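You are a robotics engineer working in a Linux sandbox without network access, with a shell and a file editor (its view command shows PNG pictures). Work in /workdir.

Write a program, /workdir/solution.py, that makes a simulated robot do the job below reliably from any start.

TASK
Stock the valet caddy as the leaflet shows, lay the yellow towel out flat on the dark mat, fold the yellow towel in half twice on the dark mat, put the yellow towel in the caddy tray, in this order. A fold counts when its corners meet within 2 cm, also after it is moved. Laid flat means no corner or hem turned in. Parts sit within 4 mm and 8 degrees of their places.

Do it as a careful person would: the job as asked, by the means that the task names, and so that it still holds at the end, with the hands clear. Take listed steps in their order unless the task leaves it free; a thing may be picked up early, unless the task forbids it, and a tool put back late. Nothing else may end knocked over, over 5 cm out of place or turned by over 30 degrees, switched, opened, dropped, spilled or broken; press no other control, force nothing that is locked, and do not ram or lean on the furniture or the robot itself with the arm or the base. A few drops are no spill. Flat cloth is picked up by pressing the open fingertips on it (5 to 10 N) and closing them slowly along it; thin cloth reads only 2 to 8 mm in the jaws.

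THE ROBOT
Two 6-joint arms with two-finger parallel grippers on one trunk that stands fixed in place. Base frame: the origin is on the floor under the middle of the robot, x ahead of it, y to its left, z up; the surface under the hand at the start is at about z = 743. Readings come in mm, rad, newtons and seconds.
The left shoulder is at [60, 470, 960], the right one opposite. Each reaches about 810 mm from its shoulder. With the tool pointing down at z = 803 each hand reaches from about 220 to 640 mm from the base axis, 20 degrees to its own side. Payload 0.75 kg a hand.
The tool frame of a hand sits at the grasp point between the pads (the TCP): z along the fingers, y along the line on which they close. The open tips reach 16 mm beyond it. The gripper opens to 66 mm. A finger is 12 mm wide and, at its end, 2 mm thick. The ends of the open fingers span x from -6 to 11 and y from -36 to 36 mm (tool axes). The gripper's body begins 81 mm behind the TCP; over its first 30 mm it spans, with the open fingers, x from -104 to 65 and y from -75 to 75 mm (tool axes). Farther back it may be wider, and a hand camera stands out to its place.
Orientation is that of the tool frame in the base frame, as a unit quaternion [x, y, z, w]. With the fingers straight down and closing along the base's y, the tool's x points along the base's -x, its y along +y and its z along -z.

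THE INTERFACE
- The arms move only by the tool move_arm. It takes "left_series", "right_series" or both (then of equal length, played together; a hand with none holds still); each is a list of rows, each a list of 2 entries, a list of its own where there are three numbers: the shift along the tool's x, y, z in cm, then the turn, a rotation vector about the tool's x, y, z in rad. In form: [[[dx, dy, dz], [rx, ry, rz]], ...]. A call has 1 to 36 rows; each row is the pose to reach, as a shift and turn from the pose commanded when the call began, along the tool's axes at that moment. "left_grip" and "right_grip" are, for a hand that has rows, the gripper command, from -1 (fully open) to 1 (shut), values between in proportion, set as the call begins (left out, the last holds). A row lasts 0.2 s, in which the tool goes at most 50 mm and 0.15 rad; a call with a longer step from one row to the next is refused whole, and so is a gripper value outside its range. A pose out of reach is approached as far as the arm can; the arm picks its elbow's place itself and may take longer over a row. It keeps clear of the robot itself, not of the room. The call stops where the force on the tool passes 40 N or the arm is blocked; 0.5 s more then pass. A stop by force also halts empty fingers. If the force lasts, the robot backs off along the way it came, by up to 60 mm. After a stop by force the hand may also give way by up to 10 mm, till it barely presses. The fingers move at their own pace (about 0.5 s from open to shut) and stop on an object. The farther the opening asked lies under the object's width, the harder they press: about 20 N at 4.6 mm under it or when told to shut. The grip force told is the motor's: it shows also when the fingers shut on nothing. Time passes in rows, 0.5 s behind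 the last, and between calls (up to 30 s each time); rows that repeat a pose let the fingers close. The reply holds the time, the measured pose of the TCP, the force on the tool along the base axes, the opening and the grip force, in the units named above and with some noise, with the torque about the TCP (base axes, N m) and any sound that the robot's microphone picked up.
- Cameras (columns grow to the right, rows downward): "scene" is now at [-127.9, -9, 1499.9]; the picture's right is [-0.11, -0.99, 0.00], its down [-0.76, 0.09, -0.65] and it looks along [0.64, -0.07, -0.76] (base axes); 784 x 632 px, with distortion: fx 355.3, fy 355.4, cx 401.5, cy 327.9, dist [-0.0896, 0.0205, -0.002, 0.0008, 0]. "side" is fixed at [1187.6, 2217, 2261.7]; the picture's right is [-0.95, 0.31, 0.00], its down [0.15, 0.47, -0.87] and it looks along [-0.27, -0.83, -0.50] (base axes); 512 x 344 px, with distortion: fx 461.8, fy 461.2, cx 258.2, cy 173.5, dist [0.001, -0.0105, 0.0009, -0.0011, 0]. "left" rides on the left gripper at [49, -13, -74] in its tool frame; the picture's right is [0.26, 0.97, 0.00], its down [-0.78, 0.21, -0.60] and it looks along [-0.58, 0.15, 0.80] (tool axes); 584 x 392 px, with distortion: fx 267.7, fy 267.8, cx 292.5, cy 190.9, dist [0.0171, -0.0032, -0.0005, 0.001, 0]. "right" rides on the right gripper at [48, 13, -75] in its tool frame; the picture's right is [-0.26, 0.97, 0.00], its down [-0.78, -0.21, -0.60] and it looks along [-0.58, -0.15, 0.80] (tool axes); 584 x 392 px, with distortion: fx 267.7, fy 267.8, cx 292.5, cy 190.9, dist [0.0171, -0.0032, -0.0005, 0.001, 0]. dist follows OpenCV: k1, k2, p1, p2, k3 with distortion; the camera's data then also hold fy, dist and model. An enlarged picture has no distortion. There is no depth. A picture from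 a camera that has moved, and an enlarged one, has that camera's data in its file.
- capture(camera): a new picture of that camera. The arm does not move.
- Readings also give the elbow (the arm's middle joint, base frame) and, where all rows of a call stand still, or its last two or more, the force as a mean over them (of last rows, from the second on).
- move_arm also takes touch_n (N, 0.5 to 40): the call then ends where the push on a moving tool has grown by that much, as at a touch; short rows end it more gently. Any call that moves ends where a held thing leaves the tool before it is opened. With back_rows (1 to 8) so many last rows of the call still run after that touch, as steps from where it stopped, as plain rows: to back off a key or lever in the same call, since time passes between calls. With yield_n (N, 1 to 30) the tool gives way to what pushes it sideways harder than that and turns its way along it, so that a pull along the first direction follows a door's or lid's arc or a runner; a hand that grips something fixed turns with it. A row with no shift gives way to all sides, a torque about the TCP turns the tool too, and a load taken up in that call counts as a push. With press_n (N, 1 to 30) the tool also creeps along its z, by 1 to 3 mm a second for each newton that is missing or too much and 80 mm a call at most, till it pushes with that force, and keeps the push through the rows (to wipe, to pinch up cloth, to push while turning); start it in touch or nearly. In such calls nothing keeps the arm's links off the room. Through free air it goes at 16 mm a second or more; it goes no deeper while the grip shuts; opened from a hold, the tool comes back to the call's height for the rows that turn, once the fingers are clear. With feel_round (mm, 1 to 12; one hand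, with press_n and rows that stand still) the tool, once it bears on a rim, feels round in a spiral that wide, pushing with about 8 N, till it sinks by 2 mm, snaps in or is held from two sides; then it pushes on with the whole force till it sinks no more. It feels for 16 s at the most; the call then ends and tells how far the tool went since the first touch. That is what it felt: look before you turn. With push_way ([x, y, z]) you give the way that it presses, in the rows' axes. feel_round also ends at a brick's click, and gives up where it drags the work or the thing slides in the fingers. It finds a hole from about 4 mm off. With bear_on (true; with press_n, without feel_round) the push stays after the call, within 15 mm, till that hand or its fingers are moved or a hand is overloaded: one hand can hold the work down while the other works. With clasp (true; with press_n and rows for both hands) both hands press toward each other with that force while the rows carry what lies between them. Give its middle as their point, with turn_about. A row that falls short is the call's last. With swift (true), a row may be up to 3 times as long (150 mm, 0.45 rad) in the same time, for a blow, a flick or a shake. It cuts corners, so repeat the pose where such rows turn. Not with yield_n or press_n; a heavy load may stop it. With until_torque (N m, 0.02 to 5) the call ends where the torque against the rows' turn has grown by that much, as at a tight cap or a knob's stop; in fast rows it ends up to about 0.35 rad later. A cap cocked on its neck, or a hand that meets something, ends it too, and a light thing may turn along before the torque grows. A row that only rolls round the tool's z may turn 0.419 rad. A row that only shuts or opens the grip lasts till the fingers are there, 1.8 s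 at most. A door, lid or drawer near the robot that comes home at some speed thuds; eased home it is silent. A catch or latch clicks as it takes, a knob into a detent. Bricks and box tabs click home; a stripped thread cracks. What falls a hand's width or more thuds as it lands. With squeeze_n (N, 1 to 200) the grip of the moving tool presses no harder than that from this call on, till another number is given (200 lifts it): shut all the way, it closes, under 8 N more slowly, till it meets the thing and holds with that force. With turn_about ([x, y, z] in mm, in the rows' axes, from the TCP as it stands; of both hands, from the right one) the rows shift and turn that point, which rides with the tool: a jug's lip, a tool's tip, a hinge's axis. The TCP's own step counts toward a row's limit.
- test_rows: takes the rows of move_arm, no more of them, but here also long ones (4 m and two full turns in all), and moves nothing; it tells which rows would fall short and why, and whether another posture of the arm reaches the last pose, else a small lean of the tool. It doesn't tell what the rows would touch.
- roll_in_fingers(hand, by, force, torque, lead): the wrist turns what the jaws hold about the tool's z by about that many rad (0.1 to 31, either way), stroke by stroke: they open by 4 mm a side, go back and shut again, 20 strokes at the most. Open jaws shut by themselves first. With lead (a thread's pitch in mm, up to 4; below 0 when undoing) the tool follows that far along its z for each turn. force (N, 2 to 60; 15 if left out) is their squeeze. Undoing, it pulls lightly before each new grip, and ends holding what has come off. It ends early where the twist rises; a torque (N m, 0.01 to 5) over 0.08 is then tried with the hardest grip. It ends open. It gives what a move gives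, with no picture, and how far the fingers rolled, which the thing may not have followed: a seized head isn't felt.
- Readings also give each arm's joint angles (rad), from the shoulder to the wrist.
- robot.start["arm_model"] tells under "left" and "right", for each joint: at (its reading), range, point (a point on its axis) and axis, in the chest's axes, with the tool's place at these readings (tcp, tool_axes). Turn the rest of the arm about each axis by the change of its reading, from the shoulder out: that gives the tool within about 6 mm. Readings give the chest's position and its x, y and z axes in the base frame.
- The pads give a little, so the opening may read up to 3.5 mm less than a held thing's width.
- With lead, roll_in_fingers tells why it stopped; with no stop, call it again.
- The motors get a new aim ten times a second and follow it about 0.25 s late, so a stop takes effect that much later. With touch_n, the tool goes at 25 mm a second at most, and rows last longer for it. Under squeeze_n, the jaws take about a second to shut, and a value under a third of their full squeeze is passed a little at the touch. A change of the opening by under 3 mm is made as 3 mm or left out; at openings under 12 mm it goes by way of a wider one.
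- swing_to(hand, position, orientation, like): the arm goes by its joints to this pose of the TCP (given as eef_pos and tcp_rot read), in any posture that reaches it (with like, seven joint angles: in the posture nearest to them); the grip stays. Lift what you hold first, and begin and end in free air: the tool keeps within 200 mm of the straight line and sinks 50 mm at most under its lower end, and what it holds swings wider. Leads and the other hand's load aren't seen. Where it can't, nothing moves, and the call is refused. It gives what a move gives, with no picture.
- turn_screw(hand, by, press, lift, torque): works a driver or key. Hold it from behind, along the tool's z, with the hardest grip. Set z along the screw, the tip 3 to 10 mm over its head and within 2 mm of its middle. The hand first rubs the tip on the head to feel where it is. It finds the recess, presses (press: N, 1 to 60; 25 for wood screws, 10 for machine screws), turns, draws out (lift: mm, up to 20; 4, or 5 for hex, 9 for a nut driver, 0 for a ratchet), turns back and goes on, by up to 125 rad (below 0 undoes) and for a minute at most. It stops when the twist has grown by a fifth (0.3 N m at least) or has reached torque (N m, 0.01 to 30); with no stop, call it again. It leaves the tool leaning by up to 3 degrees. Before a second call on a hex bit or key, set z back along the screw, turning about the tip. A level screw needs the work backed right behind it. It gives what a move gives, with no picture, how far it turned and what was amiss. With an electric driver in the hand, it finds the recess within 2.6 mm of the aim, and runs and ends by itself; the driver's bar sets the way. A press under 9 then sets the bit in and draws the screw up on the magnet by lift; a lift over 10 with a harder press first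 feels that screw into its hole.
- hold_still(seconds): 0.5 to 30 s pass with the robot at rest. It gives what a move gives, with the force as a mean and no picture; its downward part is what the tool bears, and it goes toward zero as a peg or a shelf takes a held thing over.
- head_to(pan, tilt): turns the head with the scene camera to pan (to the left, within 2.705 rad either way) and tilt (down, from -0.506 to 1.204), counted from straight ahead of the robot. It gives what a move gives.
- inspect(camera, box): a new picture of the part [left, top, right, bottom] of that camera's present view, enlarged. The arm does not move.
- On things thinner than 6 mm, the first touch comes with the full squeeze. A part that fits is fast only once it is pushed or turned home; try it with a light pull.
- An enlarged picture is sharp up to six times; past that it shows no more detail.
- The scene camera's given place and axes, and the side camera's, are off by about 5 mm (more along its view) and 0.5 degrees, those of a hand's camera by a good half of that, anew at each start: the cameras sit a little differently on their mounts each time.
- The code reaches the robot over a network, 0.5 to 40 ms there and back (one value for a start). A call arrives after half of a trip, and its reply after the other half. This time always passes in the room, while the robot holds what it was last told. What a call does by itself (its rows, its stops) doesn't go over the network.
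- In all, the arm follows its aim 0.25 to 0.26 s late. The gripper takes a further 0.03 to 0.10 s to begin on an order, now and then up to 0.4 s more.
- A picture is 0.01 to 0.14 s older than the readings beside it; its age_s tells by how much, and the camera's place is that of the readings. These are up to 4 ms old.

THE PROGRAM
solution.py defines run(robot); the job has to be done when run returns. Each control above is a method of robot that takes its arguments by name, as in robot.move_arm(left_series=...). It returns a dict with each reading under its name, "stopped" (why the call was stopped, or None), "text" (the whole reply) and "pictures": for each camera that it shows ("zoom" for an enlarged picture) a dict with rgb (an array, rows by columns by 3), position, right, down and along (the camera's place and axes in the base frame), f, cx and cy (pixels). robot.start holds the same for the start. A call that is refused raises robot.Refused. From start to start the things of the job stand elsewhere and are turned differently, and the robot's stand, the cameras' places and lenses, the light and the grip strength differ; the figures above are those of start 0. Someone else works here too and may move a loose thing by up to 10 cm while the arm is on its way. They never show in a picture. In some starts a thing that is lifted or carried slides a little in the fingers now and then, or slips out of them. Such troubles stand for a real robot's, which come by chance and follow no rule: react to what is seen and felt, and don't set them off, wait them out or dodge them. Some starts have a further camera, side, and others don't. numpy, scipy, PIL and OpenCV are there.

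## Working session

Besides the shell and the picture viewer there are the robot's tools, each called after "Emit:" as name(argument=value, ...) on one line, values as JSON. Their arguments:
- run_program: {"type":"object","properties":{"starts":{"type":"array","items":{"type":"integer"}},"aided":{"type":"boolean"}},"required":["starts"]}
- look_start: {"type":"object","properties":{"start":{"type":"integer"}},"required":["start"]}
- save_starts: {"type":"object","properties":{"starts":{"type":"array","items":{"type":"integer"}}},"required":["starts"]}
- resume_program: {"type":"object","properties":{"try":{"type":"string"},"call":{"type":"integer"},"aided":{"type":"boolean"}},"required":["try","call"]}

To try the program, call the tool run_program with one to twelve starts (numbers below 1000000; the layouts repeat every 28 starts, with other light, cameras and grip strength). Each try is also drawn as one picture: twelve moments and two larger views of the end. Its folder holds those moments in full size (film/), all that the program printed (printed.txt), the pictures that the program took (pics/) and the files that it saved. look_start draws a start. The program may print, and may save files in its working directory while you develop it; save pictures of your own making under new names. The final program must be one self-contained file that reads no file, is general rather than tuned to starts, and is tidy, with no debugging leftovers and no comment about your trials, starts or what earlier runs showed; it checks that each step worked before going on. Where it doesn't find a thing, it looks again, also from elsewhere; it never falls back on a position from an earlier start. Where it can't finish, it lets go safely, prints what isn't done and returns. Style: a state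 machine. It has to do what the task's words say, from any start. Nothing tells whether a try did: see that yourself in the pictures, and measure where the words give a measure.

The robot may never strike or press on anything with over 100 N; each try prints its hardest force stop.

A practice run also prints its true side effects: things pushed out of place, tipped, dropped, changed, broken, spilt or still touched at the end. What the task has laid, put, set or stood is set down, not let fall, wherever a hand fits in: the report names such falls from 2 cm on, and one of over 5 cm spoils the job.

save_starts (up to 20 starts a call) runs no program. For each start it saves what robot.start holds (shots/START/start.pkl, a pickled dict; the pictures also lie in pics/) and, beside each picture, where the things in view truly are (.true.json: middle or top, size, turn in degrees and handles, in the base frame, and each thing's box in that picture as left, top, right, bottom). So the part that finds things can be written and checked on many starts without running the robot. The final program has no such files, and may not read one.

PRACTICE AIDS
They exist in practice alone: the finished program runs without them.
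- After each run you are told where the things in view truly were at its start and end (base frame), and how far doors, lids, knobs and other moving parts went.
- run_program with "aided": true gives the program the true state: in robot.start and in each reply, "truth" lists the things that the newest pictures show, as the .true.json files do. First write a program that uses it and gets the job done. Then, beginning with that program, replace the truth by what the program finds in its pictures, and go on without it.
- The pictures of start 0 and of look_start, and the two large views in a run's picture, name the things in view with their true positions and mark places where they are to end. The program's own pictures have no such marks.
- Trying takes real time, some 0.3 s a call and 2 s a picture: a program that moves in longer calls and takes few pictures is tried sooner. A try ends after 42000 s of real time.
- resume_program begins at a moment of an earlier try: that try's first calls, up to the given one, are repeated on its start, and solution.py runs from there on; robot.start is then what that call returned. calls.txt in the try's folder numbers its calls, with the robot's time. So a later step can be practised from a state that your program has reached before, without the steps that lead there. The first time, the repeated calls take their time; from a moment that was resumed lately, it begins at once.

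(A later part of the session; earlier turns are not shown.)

```bash
cd /workdir && cat src/00_head.py src/10_geometry.py src/20_arm.py
```

```text
"""Stocks the valet caddy, then spreads, folds and stows the yellow towel."""
import copy
import itertools
import math
import re
from collections import Counter
from contextlib import suppress
from dataclasses import dataclass, field, replace
from enum import Enum, auto

import cv2
import numpy as np
from scipy import ndimage
from scipy.optimize import least_squares, linear_sum_assignment
from scipy.spatial.transform import Rotation

# Lengths are in mm and angles in rad, in the robot's base frame unless noted.
UP = np.array([0.0, 0.0, 1.0])
MAT_Z = 743.0
BENCH_Z = 740.0
MAT_HALF = np.array([200.0, 210.0])
WORK_AREA = np.array([[-235.0, -480.0], [200.0, 548.0]])    # the bench, from the mat's middle
DECK_X, DECK_Z = 170.0, 835.0       # front edge and top of the robot's own deck
TIP = 16.0                          # the fingertips reach this far beyond the TCP
FULL_OPENING = 66.0
TRAVEL_Z = 1010.0                   # a held bottle clears the standing ones


class Trouble(Exception):
    """A step did not work out; the state machine decides what to do about it."""


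# ---------------------------------------------------------------- geometry

def turned(vector):
    """The rotation matrix of a rotation vector."""
    return cv2.Rodrigues(np.asarray(vector, float))[0]


def turn_of(matrix):
    """The rotation vector of a rotation matrix."""
    return Rotation.from_matrix(matrix).as_rotvec()


def length(vector):
    return np.linalg.norm(vector, axis=-1)


def unit(vector):
    vector = np.asarray(vector, float)
    return vector / (length(vector)[..., None] + 1e-9)


def wrap(angle):
    return (angle + math.pi) % (2 * math.pi) - math.pi


def bearing(vector):
    return math.atan2(vector[1], vector[0])


def heading(angle):
    return np.stack([np.cos(angle), np.sin(angle)], -1)


def across(vector):
    """A plane vector turned a quarter turn to the left."""
    vector = np.asarray(vector, float)
    return np.stack([-vector[..., 1], vector[..., 0]], -1)


def at(xy, z):
    """Plane points raised to the height z."""
    xy = np.asarray(xy, float)[..., :2]
    return np.concatenate([xy, np.broadcast_to(z, xy.shape[:-1])[..., None]], -1)


@dataclass
class Frame:
    """A position and heading on the bench."""
    origin: np.ndarray
    yaw: float

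    def world(self, local):
        local = np.asarray(local, float)
        x = heading(self.yaw)
        return self.origin + local[..., :1] * x + local[..., 1:2] * across(x)

    def local(self, world):
        x = heading(self.yaw)
        offset = np.asarray(world, float)[..., :2] - self.origin
        return np.stack([offset @ x, offset @ across(x)], -1)


@dataclass
class Place:
    """A tool pose: the TCP, the heading the hand camera looks in when the fingers point
    down, and the lean of the fingers from the vertical (direction times angle)."""
    point: np.ndarray
    yaw: float
    lean: np.ndarray = field(default_factory=lambda: np.zeros(2))

    @property
    def axes(self):
        tilt = turned([self.lean[1], -self.lean[0], 0.0])
        return tilt @ turned(self.yaw * UP) @ np.diag([-1.0, 1.0, -1.0])

    @property
    def tip(self):
        return self.point + TIP * self.axes[:, 2]

    def world(self, local):
        return self.point + np.asarray(local, float) @ self.axes.T

    def local(self, world):
        return (np.asarray(world, float) - self.point) @ self.axes

    def shifted(self, shift):
        return replace(self, point=self.point + shift)

    def at_height(self, z):
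        return replace(self, point=at(self.point, z))

    def with_tip(self, tip):
        return self.shifted(tip - self.tip)

    def toward(self, other, share):
        return Place(self.point + share * (other.point - self.point),
                     self.yaw + share * (other.yaw - self.yaw),
                     self.lean + share * (other.lean - self.lean))


class View:
    """A picture with the place and lens of the camera that took it."""

    def __init__(self, picture):
        self.rgb = np.ascontiguousarray(picture["rgb"])
        self.origin = np.array(picture["position"], float)
        u, _, v = np.linalg.svd(np.array([picture["right"], picture["down"], picture["along"]]))
        self.axes = (u @ v).T
        self.lens = np.array([[picture["f"], 0, picture["cx"]],
                              [0, picture.get("fy", picture["f"]), picture["cy"]], [0, 0, 1.0]])
        self.distortion = np.array(picture.get("dist", np.zeros(5)), float)
        self.size = np.array(self.rgb.shape[1::-1])
        self.free = np.ones(self.rgb.shape[:2], bool)       # not hidden by the fingers

    def project(self, points):
        local = (np.asarray(points, float) - self.origin) @ self.axes
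        depth = np.maximum(local[..., 2], 1e-3)
        x, y = local[..., 0] / depth, local[..., 1] / depth
        square = np.minimum(x * x + y * y, 4.0)
        k1, k2, p1, p2, k3 = self.distortion
        gain = 1 + square * (k1 + square * (k2 + square * k3))
        x, y = np.clip(x, -9, 9), np.clip(y, -9, 9)
        u = x * gain + 2 * p1 * x * y + p2 * (square + 2 * x * x)
        v = y * gain + 2 * p2 * x * y + p1 * (square + 2 * y * y)
        return np.stack([u, v], -1) * self.lens.diagonal()[:2] + self.lens[:2, 2]

    def sight(self, pixels):
        """The directions of pixels in the camera's own axes."""
        pixels = np.asarray(pixels, float)
        flat = cv2.undistortPoints(pixels.reshape(-1, 1, 2), self.lens, self.distortion)
        return at(flat.reshape(pixels.shape), 1.0)

    def on_level(self, pixels, z):
        rays = self.sight(pixels) @ self.axes.T
        return self.origin + rays * ((z - self.origin[2]) / np.minimum(rays[..., 2:], -1e-3))

    def sample(self, image, points, outside=0.0):
        return pick(image, self.project(points), outside)

    def behind(self, bodies):
        """A copy in which convex bodies, each given by points, hide a part of the picture."""
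        hidden = np.zeros(self.free.shape, np.uint8)
        for points in bodies:
            pixels = self.project(points).clip(-5000, 5000).round().astype(np.int32)
            cv2.fillConvexPoly(hidden, cv2.convexHull(pixels), 1)
        view = copy.copy(self)
        view.free = self.free & ~grown(hidden, 0.02 * self.lens[0, 0])
        return view

    def sees(self, points):
        return self.sample(self.free.astype(np.float32), points) > 0.99


def pick(image, pixels, outside=0.0):
    """The values of an image at fractional pixels."""
    image = np.asarray(image, np.float32)
    flat = np.asarray(pixels, np.float32).reshape(-1, 2)
    count = len(flat)
    grid = np.resize(flat, (count // 1024 + 1, 1024, 2)) if count else np.zeros((1, 1, 2), np.float32)
    values = cv2.remap(image, grid, None, cv2.INTER_LINEAR, borderValue=(outside,) * 4)
    return values.reshape(-1, *image.shape[2:])[:count].reshape(pixels.shape[:-1] + image.shape[2:])


def blurred(image, sigma):
    return cv2.GaussianBlur(np.asarray(image, np.float32), (0, 0), sigma)


def disc(radius):
    return cv2.getStructuringElement(cv2.MORPH_ELLIPSE, (2 * int(radius) + 1,) * 2)


def grown(mask, radius):
    return cv2.dilate(mask.astype(np.uint8), disc(radius)) > 0


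def shrunk(mask, radius):
    return cv2.erode(mask.astype(np.uint8), disc(radius)) > 0


# ---------------------------------------------------------------- the arms

class Arm:
    """One arm's kinematics, with its calibrated joint offsets and its joints' friction."""

    JOINTS = [0, 1, 3, 4, 5, 6]
    LAG_RISING = np.array([3.0, 10.0, 8.0, 3.0, 2.0, 4.0]) / 1000
    LAG_FALLING = np.array([-3.0, -25.0, -6.0, -3.0, -9.0, -4.0]) / 1000
    LOWEST = np.array([-2.0, -1.2, 0.55, -1.5, 0.2, -2.9])
    HIGHEST = np.array([2.0, 1.05, 2.7, 1.5, 2.1, 2.9])

    def __init__(self, name, start):
        model, chest = start["arm_model"][name], np.array(start["chest position"])
        self.name = name
        self.side = 1.0 if name == "left" else -1.0
        self.home = np.array(model["at"])[self.JOINTS]
        self.home_axes = unit(np.array(model["axis"])[self.JOINTS])
        self.home_points = np.array(model["point"])[self.JOINTS] + chest
        self.home_tcp = np.array(model["tcp"]) + chest
        self.home_tool = Rotation.from_matrix(np.array(model["tool_axes"]).T).as_matrix()
        self.shoulder = self.home_points[1]
        self.offsets = np.zeros(6)      # true joint angles less the readings
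        self.mount = np.zeros(6)        # the camera's shift and turn on its mount
        self.lag = np.zeros(6)          # commanded joint angles less the readings
        self.gains = np.ones(3)         # the camera's white balance
        self.load = None                # the part that the fingers hold
        self.read(start)
        self.eye_point = self.eye(View(start["pictures"][name]))[0]

    def read(self, reply):
        rough = np.array(reply[self.name + "_joint angles"])[self.JOINTS]
        self.told_point = np.array(reply[self.name + "_eef_pos"])
        self.told_axes = Rotation.from_quat(reply[self.name + "_tcp_rot"]).as_matrix()
        self.joints = self.refine(self.told_point, self.told_axes, rough)[0]
        self.width = reply[self.name + "_width"]
        self.force = np.array(reply[self.name + "_contact_force"])

    def forward(self, joints):
        """The TCP, the tool's axes and the Jacobian at these joint angles."""
        turn, shift = np.eye(3), np.zeros(3)
        axes, points = [], []
        for axis, point, angle in zip(self.home_axes, self.home_points, joints - self.home):
            axes.append(turn @ axis)
            points.append(turn @ point + shift)
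            turn = turn @ turned(axis * angle)
            shift = points[-1] - turn @ point
        tcp = turn @ self.home_tcp + shift
        jacobian = np.hstack([np.cross(axes, tcp - np.array(points)), axes]).T
        return tcp, turn @ self.home_tool, jacobian

    def refine(self, point, axes, joints):
        for _ in range(20):
            tcp, tool, jacobian = self.forward(joints)
            error = np.r_[point - tcp, turn_of(axes @ tool.T)]
            if length(error[:3]) < 0.05 and length(error[3:]) < 2e-4:
                return joints, True
            step = np.linalg.lstsq(jacobian, error, rcond=None)[0]
            joints = joints + step * min(1.0, 0.5 / np.abs(step).max())
        return joints, False

    def azimuth(self, point):
        return bearing(point[:2] - self.shoulder[:2])

    def solve(self, place, slack=0.0):
        """The joint readings that truly put the tool at a place; None if it is out of reach."""
        axes = place.axes
        wrist = place.point - length(self.home_tcp - self.home_points[4]) * axes[:, 2]
        if length(wrist - self.shoulder) > length(np.diff(self.home_points[[1, 2, 4]], axis=0)).sum():
            return None
        azimuth = self.azimuth(wrist)
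        seed = np.array([-self.side * azimuth, 0.3, 1.3, 0.0, 1.2, self.side * (place.yaw - azimuth)])
        joints, found = self.refine(place.point, axes, seed)
        joints = joints - self.offsets
        within = np.all(joints > self.LOWEST - slack) and np.all(joints < self.HIGHEST + slack)
        return joints if found and within else None

    def reaches(self, *places):
        return all(self.solve(place) is not None for place in places)

    @property
    def place(self):
        """Where the tool truly is."""
        tcp, axes, _ = self.forward(self.joints + self.offsets)
        lean = unit(axes[:2, 2]) * math.acos(np.clip(-axes[2, 2], -1, 1))
        upright = turned([-lean[1], lean[0], 0.0]) @ axes
        near = self.side * (self.joints[5] + self.joints[3] - self.joints[0])
        return Place(tcp, near + wrap(bearing(-upright[:, 0]) - near), lean)

    def lag_after(self, lag, step):
        """The friction's lag once the joints have been asked to turn by a step."""
        share = np.clip(np.abs(step) / 0.003, 0, 1)
        falling = self.LAG_FALLING.copy()
        falling[1] *= length(self.told_point[:2] - self.shoulder[:2]) / 330
        return lag + share * (np.where(step > 0, self.LAG_RISING, falling) - lag)

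    def camera(self, joints, eye, offsets, mount):
        """The true origin and axes of the hand camera; eye is its told place on the tool."""
        tcp, axes, _ = self.forward(joints + offsets)
        return tcp + axes @ (eye[0] + mount[:3]), axes @ turned(mount[3:]) @ eye[1]

    def eye(self, view):
        return self.told_axes.T @ (view.origin - self.told_point), self.told_axes.T @ view.axes

    def finger_outlines(self):
        """For each finger, points in the tool's axes whose hull encloses it."""
        half = self.width / 2
        shape = np.array([[x, y, z] for z, xs, ys in FINGER_SECTIONS for x in xs for y in ys])
        return [(shape + [0, half, 0]) * [1, side, 1] for side in (1, -1)]

    def leaning(self, point, yaw=None, most=0.7, spare=12.0):
        """The most upright place, leaning away from the shoulder, that reaches a point."""
        way = unit(point[:2] - self.shoulder[:2])
        for angle in np.arange(0.0, most + 0.01, 0.05):
            place = Place(np.array(point, float), bearing(way) if yaw is None else yaw, way * angle)
            if self.reaches(place.shifted(at(way * spare, spare))):
                return place
        raise Trouble(f"the {self.name} hand does not reach {np.round(point)}")

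    def aimed(self, target, distance, yaw, lean):
        """The place from which the camera sees a target just beyond the open fingertips."""
        axes = Place(target, yaw, lean).axes
        return Place(target - axes @ (self.eye_point + distance * SIGHT_LINE), yaw, lean)

    def viewpoints(self, target, distance, lowest):
        """Places from which to look down on a target, the best first and each from another side."""
        azimuth, found = self.azimuth(target), []
        for roll in (0.0, 0.8, -0.8, 1.6, -1.6, 2.4, -2.4):
            for outward in np.arange(0.0, 0.9, 0.1):
                lean = outward * heading(azimuth) - 0.3 * heading(azimuth + roll)
                place = self.aimed(target, distance, azimuth + roll, lean)
                if place.point[2] > lowest and self.reaches(place, self.aimed(target, distance, azimuth + roll, 0.9 * lean)):
                    found.append((outward + 0.05 * abs(place.yaw - self.place.yaw), place))
                    break
        return [place for _, place in sorted(found, key=lambda pair: pair[0])]

    def within_reach(self, place):
        """A place in free air, leaning further out or in if that is needed to reach it."""
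        way = unit(place.point[:2] - self.shoulder[:2])
        for angle in sorted(0.05 * np.arange(-10, 29), key=lambda angle: abs(angle - 0.01)):
            leant = replace(place, lean=place.lean + way * angle)
            if self.reaches(leant, leant.shifted(at(way * 8, 0.0))):
                return leant
        raise Trouble(f"the {self.name} hand does not reach {np.round(place.point)}")


SIGHT_LINE = np.array([-0.32, 0.0, 0.947])      # in the tool's axes
# A finger's cross sections in the tool's axes: z, its extent in x, and in y beyond the pad.
FINGER_SECTIONS = [(17.0, (-5.0, 7.0), (0.0, 3.0)),
                   (-14.0, (-8.0, 15.0), (0.0, 14.0)),
                   (-36.0, (-11.0, 17.0), (0.0, 38.0)),
                   (-70.0, (-16.0, 15.0), (0.0, 36.0))]
# The gripper's body as boxes in the tool's axes: its rail, its motor, its stalk and the camera.
BODY = np.array([[[-25.0, -75.0, -111.0], [42.0, 75.0, -81.0]],
                 [[-28.0, -40.0, -170.0], [28.0, 40.0, -111.0]],
                 [[-104.0, -25.0, -150.0], [-28.0, 25.0, -95.0]],
                 [[35.0, -25.0, -90.0], [65.0, 25.0, -62.0]]])
BODY_POINTS = np.array([point for box in BODY for point in itertools.product(*np.linspace(*box, 6).T)])


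def hands_apart(first, second):
    """The gap between the bodies of two hands at their places."""
    points = np.vstack([a.local(b.world(BODY_POINTS)) for a, b in ((first, second), (second, first))])[:, None]
    return float(length(np.maximum(BODY[:, 0] - points, points - BODY[:, 1]).clip(0)).min())


class Rig:
    """The robot's controls in terms of true places."""

    def __init__(self, robot):
        self.robot = robot
        self.left, self.right = self.arms = [Arm(name, robot.start) for name in ("left", "right")]

    def other(self, arm):
        return self.right if arm is self.left else self.left

    def _read(self, reply):
        for arm in self.arms:
            arm.read(reply)
        return reply

    def wait(self, seconds):
        self._read(self.robot.hold_still(seconds=seconds))

    @staticmethod
    def _steps(paths, speed):
        """The paths cut into rows, with the same number of rows for each arm."""
        steps = {arm: [] for arm in paths}
        starts = {arm: arm.place for arm in paths}
        for goals in zip(*paths.values()):
            goals = dict(zip(paths, goals))
            count = max(max(length(goal.point - starts[arm].point),
                            330 * length(turn_of(goal.axes @ starts[arm].axes.T)),
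                            330 * abs(goal.yaw - starts[arm].yaw))
                        for arm, goal in goals.items()) / (0.2 * speed)
            count = max(1, math.ceil(count))
            for arm, goal in goals.items():
                steps[arm] += [starts[arm].toward(goal, (i + 1) / count) for i in range(count)]
            starts = goals
        return steps

    def _keep_apart(self, ways):
        now = {arm: arm.place for arm in self.arms}
        least = min(5.0, hands_apart(*now.values()) - 2)
        for places in zip(*ways.values()):
            if hands_apart(*{**now, **dict(zip(ways, places))}.values()) < least:
                raise Trouble("the hands would meet")

    def move(self, paths, speed=200.0, opening=None, pause=0, **options):
        """Takes each arm through its places (mm a second); returns why it stopped, or None."""
        paths = {arm: path if isinstance(path, list) else [path] for arm, path in paths.items()}
        plans, ways = {}, self._steps(paths, speed)
        self._keep_apart(ways)
        for arm, steps in ways.items():
            plans[arm] = [arm.solve(step, slack=0.1) for step in steps + steps[-1:] * pause]
            if any(joints is None for joints in plans[arm]):
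                raise Trouble(f"a way is out of the {arm.name} hand's reach")
        first, count = 0, len(next(iter(plans.values())))
        while first < count:
            call = dict(options)
            lags = {}
            for arm, plan in plans.items():
                call[arm.name + "_series"], lags[arm] = self._rows(arm, plan[first:first + 36])
            stopped = self._call(call, plans, opening)
            for arm, lag in lags.items():
                arm.lag = lag * (0.0 if stopped else 1.0)
            brushed = re.search(r"row (\d+).*left the tool", stopped or "")
            if stopped and (not brushed or any(arm.load for arm in plans)):
                return stopped
            first += max(1, int(brushed[1]) - 1) if brushed else 36     # cloth that slides off is no hindrance
        short = any(length(arm.place.point - path[-1].point) > 25 for arm, path in paths.items())
        return "a hand fell short" if short else None

    @staticmethod
    def _rows(arm, plan):
        """Rows that lead the joints by their friction's lag, and the lag at their end."""
        origin, axes, _ = arm.forward(arm.joints + arm.lag)
        rows, lag, last = [], arm.lag, arm.joints
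        shift, turn = np.zeros(3), np.eye(3)
        for joints in plan:
            lag, last = arm.lag_after(lag, joints - last), joints
            tcp, tool, _ = arm.forward(joints + lag)
            step, swing = axes.T @ (tcp - origin) - shift, turn_of(turn.T @ axes.T @ tool)
            share = 1 / max(1.0, length(step) / 49, length(swing) / 0.147)
            shift, turn = shift + share * step, turn @ turned(share * swing)
            rows.append([(shift / 10).tolist(), turn_of(turn).tolist()])
        return rows, lag

    def _call(self, call, arms, opening):
        if opening is not None:
            for arm in arms:
                call[arm.name + "_grip"] = float(np.clip(1 - 2 * opening / FULL_OPENING, -1, 1))
        try:
            return self._read(self.robot.move_arm(**call))["stopped"]
        except self.robot.Refused as refusal:
            raise Trouble(f"a move was refused: {refusal}") from None

    def allows(self, arm, place):
        """Whether the robot lets a hand go straight to a place, which may be near its own deck."""
        origin, axes, _ = arm.forward(arm.joints + arm.lag)
        joints = arm.solve(place, slack=0.1)
        if joints is None:
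            return False
        tcp, tool, _ = arm.forward(joints)
        row = [(axes.T @ (tcp - origin) / 10).tolist(), turn_of(axes.T @ tool).tolist()]
        return "fall short" not in self.robot.test_rows(**{arm.name + "_series": [row]})["text"]

    def stay(self, arms, rows=1, opening=None, **options):
        """Rows that stand still, to work the fingers or to press."""
        call = {arm.name + "_series": [[[0, 0, 0], [0, 0, 0]]] * rows for arm in arms}
        return self._call({**call, **options}, arms, opening)

    def press(self, shifts, force, rows, opening=None, **options):
        """Presses hands down while each slides by its shift in all but the last two rows."""
        call = {"press_n": force}
        for arm, shift in shifts.items():
            step = at(shift, 0.0) @ arm.told_axes / 10
            call[arm.name + "_series"] = [[(min(1.0, row / (rows - 2)) * step).tolist(), [0, 0, 0]]
                                          for row in range(1, rows + 1)]
        call["push_way"] = unit(sum(-UP @ arm.told_axes for arm in shifts)).tolist()
        return self._call({**call, **options}, list(shifts), opening)

    def go(self, paths, **options):
        """A move that has to reach its end."""
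        stopped = self.move(paths, **options)
        if stopped:
            raise Trouble(f"a move ended early: {stopped}")

    def settle(self, arm, goal, spot=np.zeros(3), within=1.0, tries=3):
        """Corrects sideways until a spot that rides with the tool stands where the goal has it."""
        for _ in range(tries):
            here = arm.place
            miss = (goal.world(spot) - here.world(spot))[:2]
            trace('  settle', miss, here.point[2] - goal.point[2], length(here.lean - goal.lean) * 1000)  # dev
            if length(miss) < within:
                return
            self.go({arm: here.shifted(at(0.8 * miss, -0.7))}, pause=3)

    def travel(self, arm, goal, height=TRAVEL_Z, **options):
        """Goes up, over and down to a place."""
        here = arm.place
        path = [goal]
        if goal.point[2] < height - 5:
            path.insert(0, arm.within_reach(goal.at_height(height)))
        if here.point[2] < height - 15:
            path.insert(0, arm.within_reach(here.at_height(height)))
        self.go({arm: path}, **options)

    def rest(self, arm):
        """Draws a hand back to its own side, out of the other's way."""
        goal = Place(at(arm.shoulder[:2] + [270.0, 0.0], TRAVEL_Z + 40), 0.0)
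        if length(arm.place.point - goal.point) > 60:
            self.travel(arm, goal)

    def _true_view(self, arm, picture):
        view = View(picture)
        view.rgb = cv2.transform(view.rgb, np.diag(arm.gains))
        view.joints, view.eye = arm.joints, arm.eye(view)
        view.origin, view.axes = arm.camera(arm.joints, view.eye, arm.offsets, arm.mount)
        return view.behind([arm.place.world(outline) for outline in arm.finger_outlines()])

    def look(self, arm):
        return self._true_view(arm, self.robot.capture(camera=arm.name)["pictures"][arm.name])

    def enlarge(self, arm, view, points, margin=0.0):
        """An enlarged picture of the part of a present view that holds the points."""
        pixels = view.project(points).reshape(-1, 2)
        low = np.clip(pixels.min(0) - margin, 0, view.size - 12)
        high = np.clip(pixels.max(0) + margin, low + 10, view.size - 1)
        reply = self.robot.inspect(camera=arm.name, box=[int(v) for v in (*low, *high)])
        return self._true_view(arm, reply["pictures"]["zoom"])
```

```bash
cd /workdir && cat src/60_towel.py src/80_stock.py exp/full.py
```

```text
# ---------------------------------------------------------------- seeing the towel

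SIDE = 314.0
FRINGE = 3.0        # the towel's outline shows this far beyond its hems
CLOTH_Z = MAT_Z + 1.5


@dataclass
class Corner:
    """A point of the towel's outline, the ways of its two edges, how far these run straight,
    and how little it looks like a single square corner lying flat."""
    point: np.ndarray
    ways: np.ndarray
    runs: np.ndarray
    flaw: float

    @property
    def inward(self):
        return unit(self.ways.sum(0))


def fit_line(points):
    """A point on the line through some points, and its way from the first to the last."""
    middle = points.mean(0)
    way = np.linalg.svd(points - middle, full_matrices=False)[2][0]
    return middle, way * np.sign(way @ (points[-1] - points[0]))


def crossing(first, second):
    (a, u), (b, v) = first, second
    return a + u * ((b - a) @ across(v)) / (u @ across(v) + 1e-9)


class Outline:
    """The towel from above, pieced together from views, on a grid of 1 mm around a point."""

    def __init__(self, views, around, reach=420):
        self.views = views
        self.low = np.round(around[:2]) - reach
        grid = at(plan_grid(self.low, self.low + 2 * reach, 1.0), CLOTH_Z)
        total, weights = np.zeros(grid.shape[:2] + (2,)), np.zeros(grid.shape[:2])
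        for view in views:
            rays = grid - view.origin
            steep = -unit(rays)[..., 2]
            weight = view.sees(grid) * (steep > 0.6) * (400 * steep / length(rays)) ** 6
            layers = np.dstack([likeness(view.rgb, "yellow"), view.rgb[..., 0] / towel_red(view)])
            total += weight[..., None] * view.sample(layers, grid)
            weights += weight
        yellow, self.shade = np.moveaxis(total / (weights[..., None] + 1e-9), -1, 0)
        self.seen = weights > 0
        labels, count = ndimage.label(grown(shrunk(blurred(yellow, 1.0) > 0.5, 2), 4))
        sizes = np.bincount(labels.ravel(), minlength=2)[1:]
        self.mask = ndimage.binary_fill_holes((labels == sizes.argmax() + 1) & (blurred(yellow, 1.0) > 0.5))
        self.area = float(self.mask.sum())
        self.border = np.zeros((0, 2))
        if self.area > 4000:
            contours = cv2.findContours(self.mask.astype(np.uint8), cv2.RETR_EXTERNAL, cv2.CHAIN_APPROX_NONE)[0]
            points = ndimage.gaussian_filter1d(max(contours, key=len)[:, 0, ::-1].astype(float), 1.5, axis=0, mode="wrap")
            run = np.r_[0, np.cumsum(length(np.diff(points, axis=0)))]
            self.border = self.low + np.stack([np.interp(np.arange(run[-1]), run, c) for c in points.T], -1)

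    def value(self, image, points):
        return pick(image, (np.asarray(points)[..., :2] - self.low)[..., ::-1])

    @property
    def middle(self):
        return self.low + np.argwhere(self.mask).mean(0)

    def box(self):
        """The least rectangle around the outline: its frame, turned least, and its size."""
        middle, size, degrees = cv2.minAreaRect(self.border.astype(np.float32))
        quarters = round(degrees / 90)
        return Frame(np.array(middle), math.radians(degrees - 90 * quarters)), np.roll(size, quarters)

    def quad(self):
        """Where the lines of its four edges meet: far left, near left, near right, far right."""
        frame, size = self.box()
        local, lines = frame.local(self.border) / (size / 2), []
        for axis, sign in ((0, 1), (1, 1), (0, -1), (1, -1)):
            edge = (sign * local[:, axis] > 0.6) & (np.abs(local[:, 1 - axis]) < 0.6)
            if edge.sum() < 20:
                raise Trouble("the towel has no four edges")
            lines.append(fit_line(self.border[edge][np.argsort(local[edge, 1 - axis])]))
        return np.array([crossing(lines[i], lines[(i + 1) % 4]) for i in range(4)])

    def sides(self):
        """The lengths of its left, near, right and far edge."""
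        corners = self.quad()
        return length(np.roll(corners, -1, 0) - corners)

    def raggedness(self, numbers=(0, 1, 2, 3), within=math.inf):
        """How far the outline and the lines of its four edges part at the most, within some
        distance of some of its corners."""
        corners = self.quad()
        ideal = np.linspace(corners, np.roll(corners, 1, 0), 160).reshape(-1, 2)
        gaps = length(ideal[:, None] - self.border)
        near = length(np.vstack([ideal, self.border])[:, None] - corners[list(numbers)]).min(1) < within
        return float(np.r_[gaps.min(1), gaps.min(0)][near].max())

    def hem(self, first, second):
        """Two of its corners, measured each by itself, and the way from the edge between them inward."""
        quad = self.quad()
        along = unit(quad[second] - quad[first])
        inward = across(along) * np.sign((quad.mean(0) - quad[first]) @ across(along))
        corners = [self.corner_near(quad[first], [inward, along]), self.corner_near(quad[second], [inward, -along])]
        if any(corner is None for corner in corners):
            raise Trouble("a corner of the towel is not to be seen")
        return corners, inward

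    def measures(self, sides, under, over, ragged):
        """Whether it is four-sided, with its sides so little under and over some lengths."""
        try:
            excess = self.sides() - sides
        except Trouble:
            return False
        trace('measures', self.quad().mean(0), self.box()[0].yaw, excess, 'rag', self.raggedness(), 'area', self.area / SIDE ** 2)  # dev
        return excess.min() > -under and excess.max() < over and self.raggedness() < ragged

    def cut_off(self):
        """The points of the border beyond which nothing was seen."""
        return self.border[self.value(grown(~self.seen, 6), self.border) > 0.5]

    def edge_points(self):
        """The points of the border at which the towel was seen to end."""
        return self.border[self.value(grown(~self.seen, 4), self.border) < 0.5]

    def corner_near(self, guess, ways):
        """The corner near a guess from which two edges run along these ways; None if it is not seen."""
        ways = np.array(ways)
        local = (self.edge_points() - guess) @ ways.T
        local = local[length(local) < 100]
        if len(local) < 30:
            return None
        offsets = local - local[local.sum(1).argmin()]
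        edges = [(along > 8) & (along < 45) & (out < along) for out, along in (offsets.T, offsets.T[::-1])]
        if min(edge.sum() for edge in edges) < 6:
            return None
        return guess + [np.median(local[edge, axis]) for axis, edge in enumerate(edges)] @ ways

    def corners(self):
        """The outline's points, the most like a flat corner first."""
        border = self.border
        before, after = (unit(np.roll(border, k, 0) - border) for k in (22, -22))
        sharp = (before * after).sum(1) - 2 * (self.value(self.mask, border + 8 * unit(before + after)) < 0.5)
        peaks = np.nonzero((sharp == ndimage.maximum_filter1d(sharp, 41, mode="wrap")) & (sharp > -0.7))[0]
        creases = length(np.dstack(np.gradient(blurred(self.shade, 1.5)))) * shrunk(self.mask, 6)
        found = []
        for peak in peaks:
            arms = [border[(peak + sign * np.arange(5, int(SIDE) + 20)) % len(border)] for sign in (1, -1)]
            lines = [fit_line(arm[:35]) for arm in arms]
            ways = np.array([way for _, way in lines])
            point = crossing(*lines)
            blunt = length(point - border[peak])
            if blunt > 25:
                point = border[peak]
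            sector = point + np.linspace(0, 45, 23)[:, None, None] * unit(np.linspace(*ways, 15))
            crease = np.percentile(self.value(creases, sector), 95)
            unseen = self.value(grown(~self.seen, 6), sector).max()
            parts = [abs(ways[0] @ ways[1]) / 0.25, max(blunt - 2.5, 0) / 3, crease / 0.012, 9 * unseen]
            found.append(Corner(point, ways, np.array([straight_run(point, arm) for arm in arms]), float(length(parts))))
            found[-1].parts = parts  # dev
        return sorted(found, key=lambda corner: corner.flaw)


def straight_run(start, points):
    """How far a row of points keeps to a straight line from its start."""
    for count in range(len(points), 10, -5):
        offsets = points[:count] - start
        if np.abs(offsets @ across(unit(offsets[-1]))).max() < 2 + 0.03 * count:
            return float(length(offsets[-1]))
    return 0.0


def towel_red(view):
    """The red of the towel where it is well lit."""
    reds = view.rgb[..., 0][likeness(view.rgb, "yellow") > 0.5]
    return float(np.percentile(reds, 70)) if len(reds) > 50 else 200.0


def glance(rig, arm, target):
    """The towel's outline near a point, as one hand sees it from two sides."""
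    views = []
    places = arm.viewpoints(at(target, CLOTH_Z), 330, HOVER_Z + 20)
    for place in [place for place in places if hands_apart(place, rig.other(arm).place) > 40][:2]:
        rig.travel(arm, place, height=HOVER_Z + 40, opening=FULL_OPENING, pause=2)
        views.append(rig.look(arm))
    keep('scan', views, around=target)  # dev
    outline = Outline(views, target)
    if len(outline.border) == 0:
        raise Trouble("the towel is not where it was laid")
    return outline


def scan(rig, arms, around, distance=430.0):
    """Looks down on the towel near a point till its whole outline has been seen."""
    views, target, used = [], np.array(around[:2], float), Counter()
    for _ in range(6):
        arm = min(arms, key=lambda arm: length(target - arm.shoulder[:2]))
        places = arm.viewpoints(at(target, CLOTH_Z), distance, HOVER_Z + 40)
        if not places:
            break
        if rig.other(arm) in arms:
            rig.rest(rig.other(arm))
        key = tuple(np.round(target / 80))
        rig.travel(arm, places[used[key] % len(places)], height=HOVER_Z + 40, opening=FULL_OPENING, pause=2)
        used[key] += 1
        views.append(rig.look(arm))
        outline = Outline(views, around)
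        gaps = outline.cut_off()
        if len(gaps) == 0:
            keep('scan', views, around=around)  # dev
            return outline
        farthest = gaps[length(gaps - outline.middle).argmax()]
        target = gaps[length(gaps - farthest) < 120].mean(0)
    keep('scan', views, around=around)  # dev
    raise Trouble("the towel is not to be seen whole")


# ---------------------------------------------------------------- the job

class State(Enum):
    CALIBRATE = auto()
    READ_LEAFLET = auto()
    FIND_CADDY = auto()
    FIND_PARTS = auto()
    NEXT_PART = auto()
    HAND_OVER = auto()
    SEAT_PART = auto()
    CHECK_STOCK = auto()
    FIND_TOWEL = auto()
    DRAW_OUT = auto()
    DOUBLE = auto()
    TAKE_SECOND = auto()
    OPEN_OUT = auto()
    SPREAD = auto()
    SMOOTH = auto()
    FOLD_ONCE = auto()
    FOLD_AGAIN = auto()
    STOW = auto()
    CHECK_TRAY = auto()
    DONE = auto()


class Stocking:
    """The states that find the bench's things and stock the caddy."""

    def __init__(self, robot):
        self.rig = Rig(robot)
        self.first_views = [View(picture) for name, picture in robot.start["pictures"].items() if name != "side"]
        self.failures = Counter()
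        self.mat = self.caddy = self.layout = self.part = None
        self.feet = {}          # where the parts stand that are not yet in the caddy
        self.seated = []

    def standing(self, but=None):
        loose = [(part.shape, foot) for part, foot in self.feet.items() if part is not but]
        return loose + [(part.shape, self.seat_of(part)) for part in self.seated]

    def seat_of(self, part):
        return at(self.caddy.world(self.layout[part]), HOLE_Z)

    def level_at(self, xy):
        return MAT_Z if np.all(np.abs(self.mat.local(xy)) < MAT_HALF) else BENCH_Z

    def looks(self, arm, targets, distance, turn=0):
        """Views down on some points; each further turn takes them from another side."""
        views = []
        for target in targets:
            places = arm.viewpoints(target, distance, HOVER_Z + 40)
            if places:
                self.rig.travel(arm, places[turn % len(places)], height=HOVER_Z + 40,
                                opening=FULL_OPENING, pause=2)
                views.append(self.rig.look(arm))
        return views

    def calibrate(self):
        rig, turn = self.rig, self.failures[State.CALIBRATE]
        mat = self.mat or rough_mat(self.first_views)
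        middle = mat.origin if mat else rig.left.shoulder[:2] * [1, 0] + [400.0, 0.0]
        for arm in rig.arms:
            rig.rest(arm)
        shots = [shot for arm in rig.arms for shot in survey(rig, arm, middle, 1 - 0.06 * turn)]
        self.mat = rough_mat([view for _, view in shots])
        if self.mat is None:
            raise Trouble("the mat is not to be seen")
        self.mat, misfit = calibrate(rig, self.mat, shots)
        trace('cal', self.mat.origin, self.mat.yaw * 1000, misfit)  # dev
        keep('cal', dict(mat=self.mat, L=(rig.left.offsets, rig.left.mount), R=(rig.right.offsets, rig.right.mount)))  # dev
        if misfit > 0.6:
            raise Trouble("the pictures of the mat do not agree")
        for arm in rig.arms:
            balance_white(arm, self.mat, [view for own, view in shots if own is arm])
        return State.READ_LEAFLET

    def read_leaflet(self):
        rig, arm, turn = self.rig, self.rig.right, self.failures[State.READ_LEAFLET]
        for sideways in (-200, -80, -320, 40, 160):
            target = at(self.mat.world([MAT_HALF[0] + 90, sideways - 30 * turn]), 850.0 - 20 * turn)
            place = arm.aimed(target, 400, 0.0, np.array([0.7 - 0.1 * turn, 0.0]))
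            if not arm.reaches(place):
                continue
            rig.go({arm: place}, opening=FULL_OPENING, pause=2)
            view = rig.look(arm)
            keep('leaf', view)  # dev
            for corners in caddy_drawings(view)[:3]:
                close = rig.enlarge(arm, view, view.origin + 400 * view.sight(corners) @ view.axes.T, 8)
                keep('leafz', close)  # dev
                for outline in caddy_drawings(close)[:2]:
                    self.layout = read_drawing(close, outline)
                    if self.layout:
                        trace('leaflet', sideways, [self.layout[part][0] for part in PARTS])  # dev
                        return State.FIND_CADDY
        raise Trouble("the leaflet could not be read")

    def refined_caddy(self, view, caddy):
        for part in self.seated:
            view = without(view, part.shape, at(caddy.world(self.layout[part]), HOLE_Z))
        return measure_caddy(view, caddy, [self.layout[part] for part in self.seated])

    def locate_caddy(self, turn=0):
        arm, views = self.rig.right, []
        around = self.caddy.origin if self.caddy else self.mat.world([0.0, -2 * MAT_HALF[1]])
        for shift in ([0, 0], [0, -150], [120, 0], [-100, 0], [0, 150]):
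            views += self.looks(arm, [at(around + shift, BLOCK_Z)], 420, turn)
            caddy, sure = find_caddy(views, around - 250, around + 250)
            trace('caddy', sure, caddy and caddy.origin)  # dev
            if sure > 0.45:
                for view in self.looks(arm, [at(caddy.world(BLOCK.mean(0)), BLOCK_Z)], 330, turn):
                    views.append(view)
                    caddy = find_caddy([view], caddy.origin - 30, caddy.origin + 30)[0] or caddy
                    caddy = self.refined_caddy(view, caddy)
                    if caddy:
                        self.caddy = caddy
                        return view
        raise Trouble("the caddy is not to be seen")

    def find_caddy(self):
        self.locate_caddy(self.failures[State.FIND_CADDY])
        self.rig.rest(self.rig.right)
        return State.FIND_PARTS

    def find_parts(self):
        rig, turn = self.rig, sum(self.failures.values())
        wanted = [part for part in PARTS if part not in self.seated]
        low, high = self.mat.origin + WORK_AREA
        views = []
        for arm, rows, least in ((rig.left, (480, 330), 0.45), (rig.left, (180, 40), 0.4),
                                 (rig.right, (-100, -350), 0.3)):
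            rig.rest(rig.other(arm))
            spots = [[-130, rows[1]], [-130, rows[0]], [20, rows[0]], [20, rows[1]]]
            views += self.looks(arm, at(self.mat.world(spots), 800.0), 360, turn)
            found = find_parts(views, wanted, low, high)
            keep('items', views)  # dev
            trace('parts', *[(part.colour, xy, sure) for part, (xy, sure) in found.items()])  # dev
            self.feet = {part: at(xy, self.level_at(xy)) for part, (xy, sure) in found.items() if sure > least}
            if len(self.feet) == len(wanted) and (turn == 0 or arm is rig.right):
                return State.NEXT_PART
        raise Trouble("not all parts are to be seen")

    def next_part(self):
        if not self.feet:
            return State.CHECK_STOCK
        middle = self.handover_spot()
        self.part = min(self.feet, key=lambda part: (part.shape is STICK, self.layout[part][0] != 0,
                                                     length(self.feet[part] - middle)))
        near = length(self.feet[self.part][:2] - self.rig.right.shoulder[:2]) < 570
        return State.SEAT_PART if near else State.HAND_OVER

    def handover_spot(self, part=None):
        """A free spot on the mat, as near to both shoulders as may be."""
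        spots = self.mat.world(plan_grid(30 - MAT_HALF, MAT_HALF - 29, 10.0).reshape(-1, 2))
        cost = np.max([length(spots - arm.shoulder[:2]) for arm in self.rig.arms], 0)
        cost += 2 * np.maximum(DECK_X + 125 - spots[:, 0], 0)
        for _, foot in self.standing(but=part) if part else []:
            cost += 3 * np.maximum(90 - length(spots - foot[:2]), 0)
        return at(spots[cost.argmin()], MAT_Z)

    def hand_over(self):
        rig, part = self.rig, self.part
        standing = self.standing(but=part)
        rig.rest(rig.right)
        pick_up(rig, rig.left, part, self.feet[part], grips(part), standing)
        self.feet[part] = set_down(rig, rig.left, self.handover_spot(part), standing)
        return State.SEAT_PART

    def seat_part(self):
        rig, arm, part = self.rig, self.rig.right, self.part
        rig.rest(rig.left)
        standing = self.standing(but=part)
        load = best_grip(rig, arm, grips(part), self.seat_of(part), standing)[0]
        pick_up(rig, arm, part, self.feet[part], [load], standing)
        yaw = best_grip(rig, arm, [arm.load], self.seat_of(part), standing)[1].yaw
        peek = 7 * heading(yaw)     # so that the hole shows beside the held part
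        carry(rig, arm, at(self.seat_of(part)[:2] + peek, BLOCK_Z + 30), yaw, standing)
        for attempt in range(3):
            view = check_load(rig, arm, play=3.0 if attempt else 1.2)
            view = without(view, part.shape, arm.place.world(arm.load.foot))
            caddy = self.refined_caddy(view, self.caddy)
            if caddy is None:
                raise Trouble("the caddy is not where it was")
            trace('  caddy moved', caddy.origin - self.caddy.origin, (caddy.yaw - self.caddy.yaw) * 1000)  # dev
            self.caddy = caddy
            nudge = 1.5 * (attempt > 0) * heading(2.4 * (attempt + 2 * self.failures[State.SEAT_PART]))
            if sink_into(rig, arm, self.seat_of(part)[:2] + nudge, yaw):
                release(rig, arm)
                report(part)  # dev
                del self.feet[part]
                self.seated.append(part)
                return State.NEXT_PART if self.in_its_hole(rig.look(arm), part) else State.CHECK_STOCK
            rig.go({arm: [arm.load.place(at(self.seat_of(part)[:2] + shift, BLOCK_Z + 25), yaw)
                          for shift in (0.0, peek)]}, speed=50, pause=2)
        raise Trouble(f"the {part.name} does not go into its hole")

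    def in_its_hole(self, view, part):
        seat = self.seat_of(part)
        sure = find_parts([view], [part], seat[:2] - 6, seat[:2] + 6, HOLE_Z)[part][1]
        trace('  seated', part.colour, sure)  # dev
        return sure > 0.35

    def check_stock(self):
        """Looks at the caddy, and again from other sides at each part that does not show in its hole."""
        arm = self.rig.right
        view = self.locate_caddy(self.failures[State.CHECK_STOCK])
        keep('stock', view, caddy=self.caddy)  # dev
        missing = []
        for part in self.seated:
            top = self.seat_of(part) + part.shape.height * UP
            closer = (other for turn in range(4) for other in self.looks(arm, [top], 240, turn))
            if not any(self.in_its_hole(seen, part) for seen in itertools.chain([view], closer)):
                missing.append(part)
        self.rig.rest(arm)
        self.seated = [part for part in self.seated if part not in missing]
        if missing:
            raise Trouble(f"the {missing[0].name} does not stand in its hole")
        return State.FIND_TOWEL if len(self.seated) == len(PARTS) else State.FIND_PARTS

    def let_go(self):
        """Stands a held part on the mat and raises both hands."""
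        for arm in self.rig.arms:
            arm.load = arm.load and felt_load(arm)
            if arm.load:
                self.feet[self.part] = set_down(self.rig, arm, self.handover_spot(self.part),
                                                self.standing(but=self.part))


def VARIANT(job): return (int(abs(job.rig.left.offsets[0]) * 1e7) + 5 * getattr(job, 'cycle', 0)) % 120
BUDGET = 4300
def run_job(job, state):
    job.cycle = 0
    while True:
        try:
            if state is State.DONE: job.cycle += 1; state = State.FIND_TOWEL
            if _time.time() - Dev.cur.t0 > BUDGET - 900 * (state is State.DRAW_OUT) and state.value < State.FOLD_AGAIN.value: return
            trace('==', state.name)
            if job.caddy: save_job(job)
            state = getattr(job, state.name.lower())()
        except Exception as trouble:
            trace('TROUBLE' if isinstance(trouble, Trouble) else 'CRASH', trouble if isinstance(trouble, Trouble) else _tb.format_exc()[-700:].replace('\n', ' '))
            job.failures[state] += 1
            if sum(job.failures.values()) > 12: return
            try: job.let_go()
            except Trouble as t: trace('TROUBLE letting go', t); job.rig.stay(job.rig.arms, 3, opening=40.)
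            if state.value >= State.FOLD_ONCE.value: job.cycle += 1
            if state.value >= State.FIND_TOWEL.value or job.failures[State.FIND_PARTS] >= 2:
                state = State.FIND_TOWEL; job.feet = {}
            elif state in (State.HAND_OVER, State.SEAT_PART, State.CHECK_STOCK):
                state = State.FIND_CADDY
def main(robot): run_job(Job(robot),State.CALIBRATE)
run=guarded(main)
```

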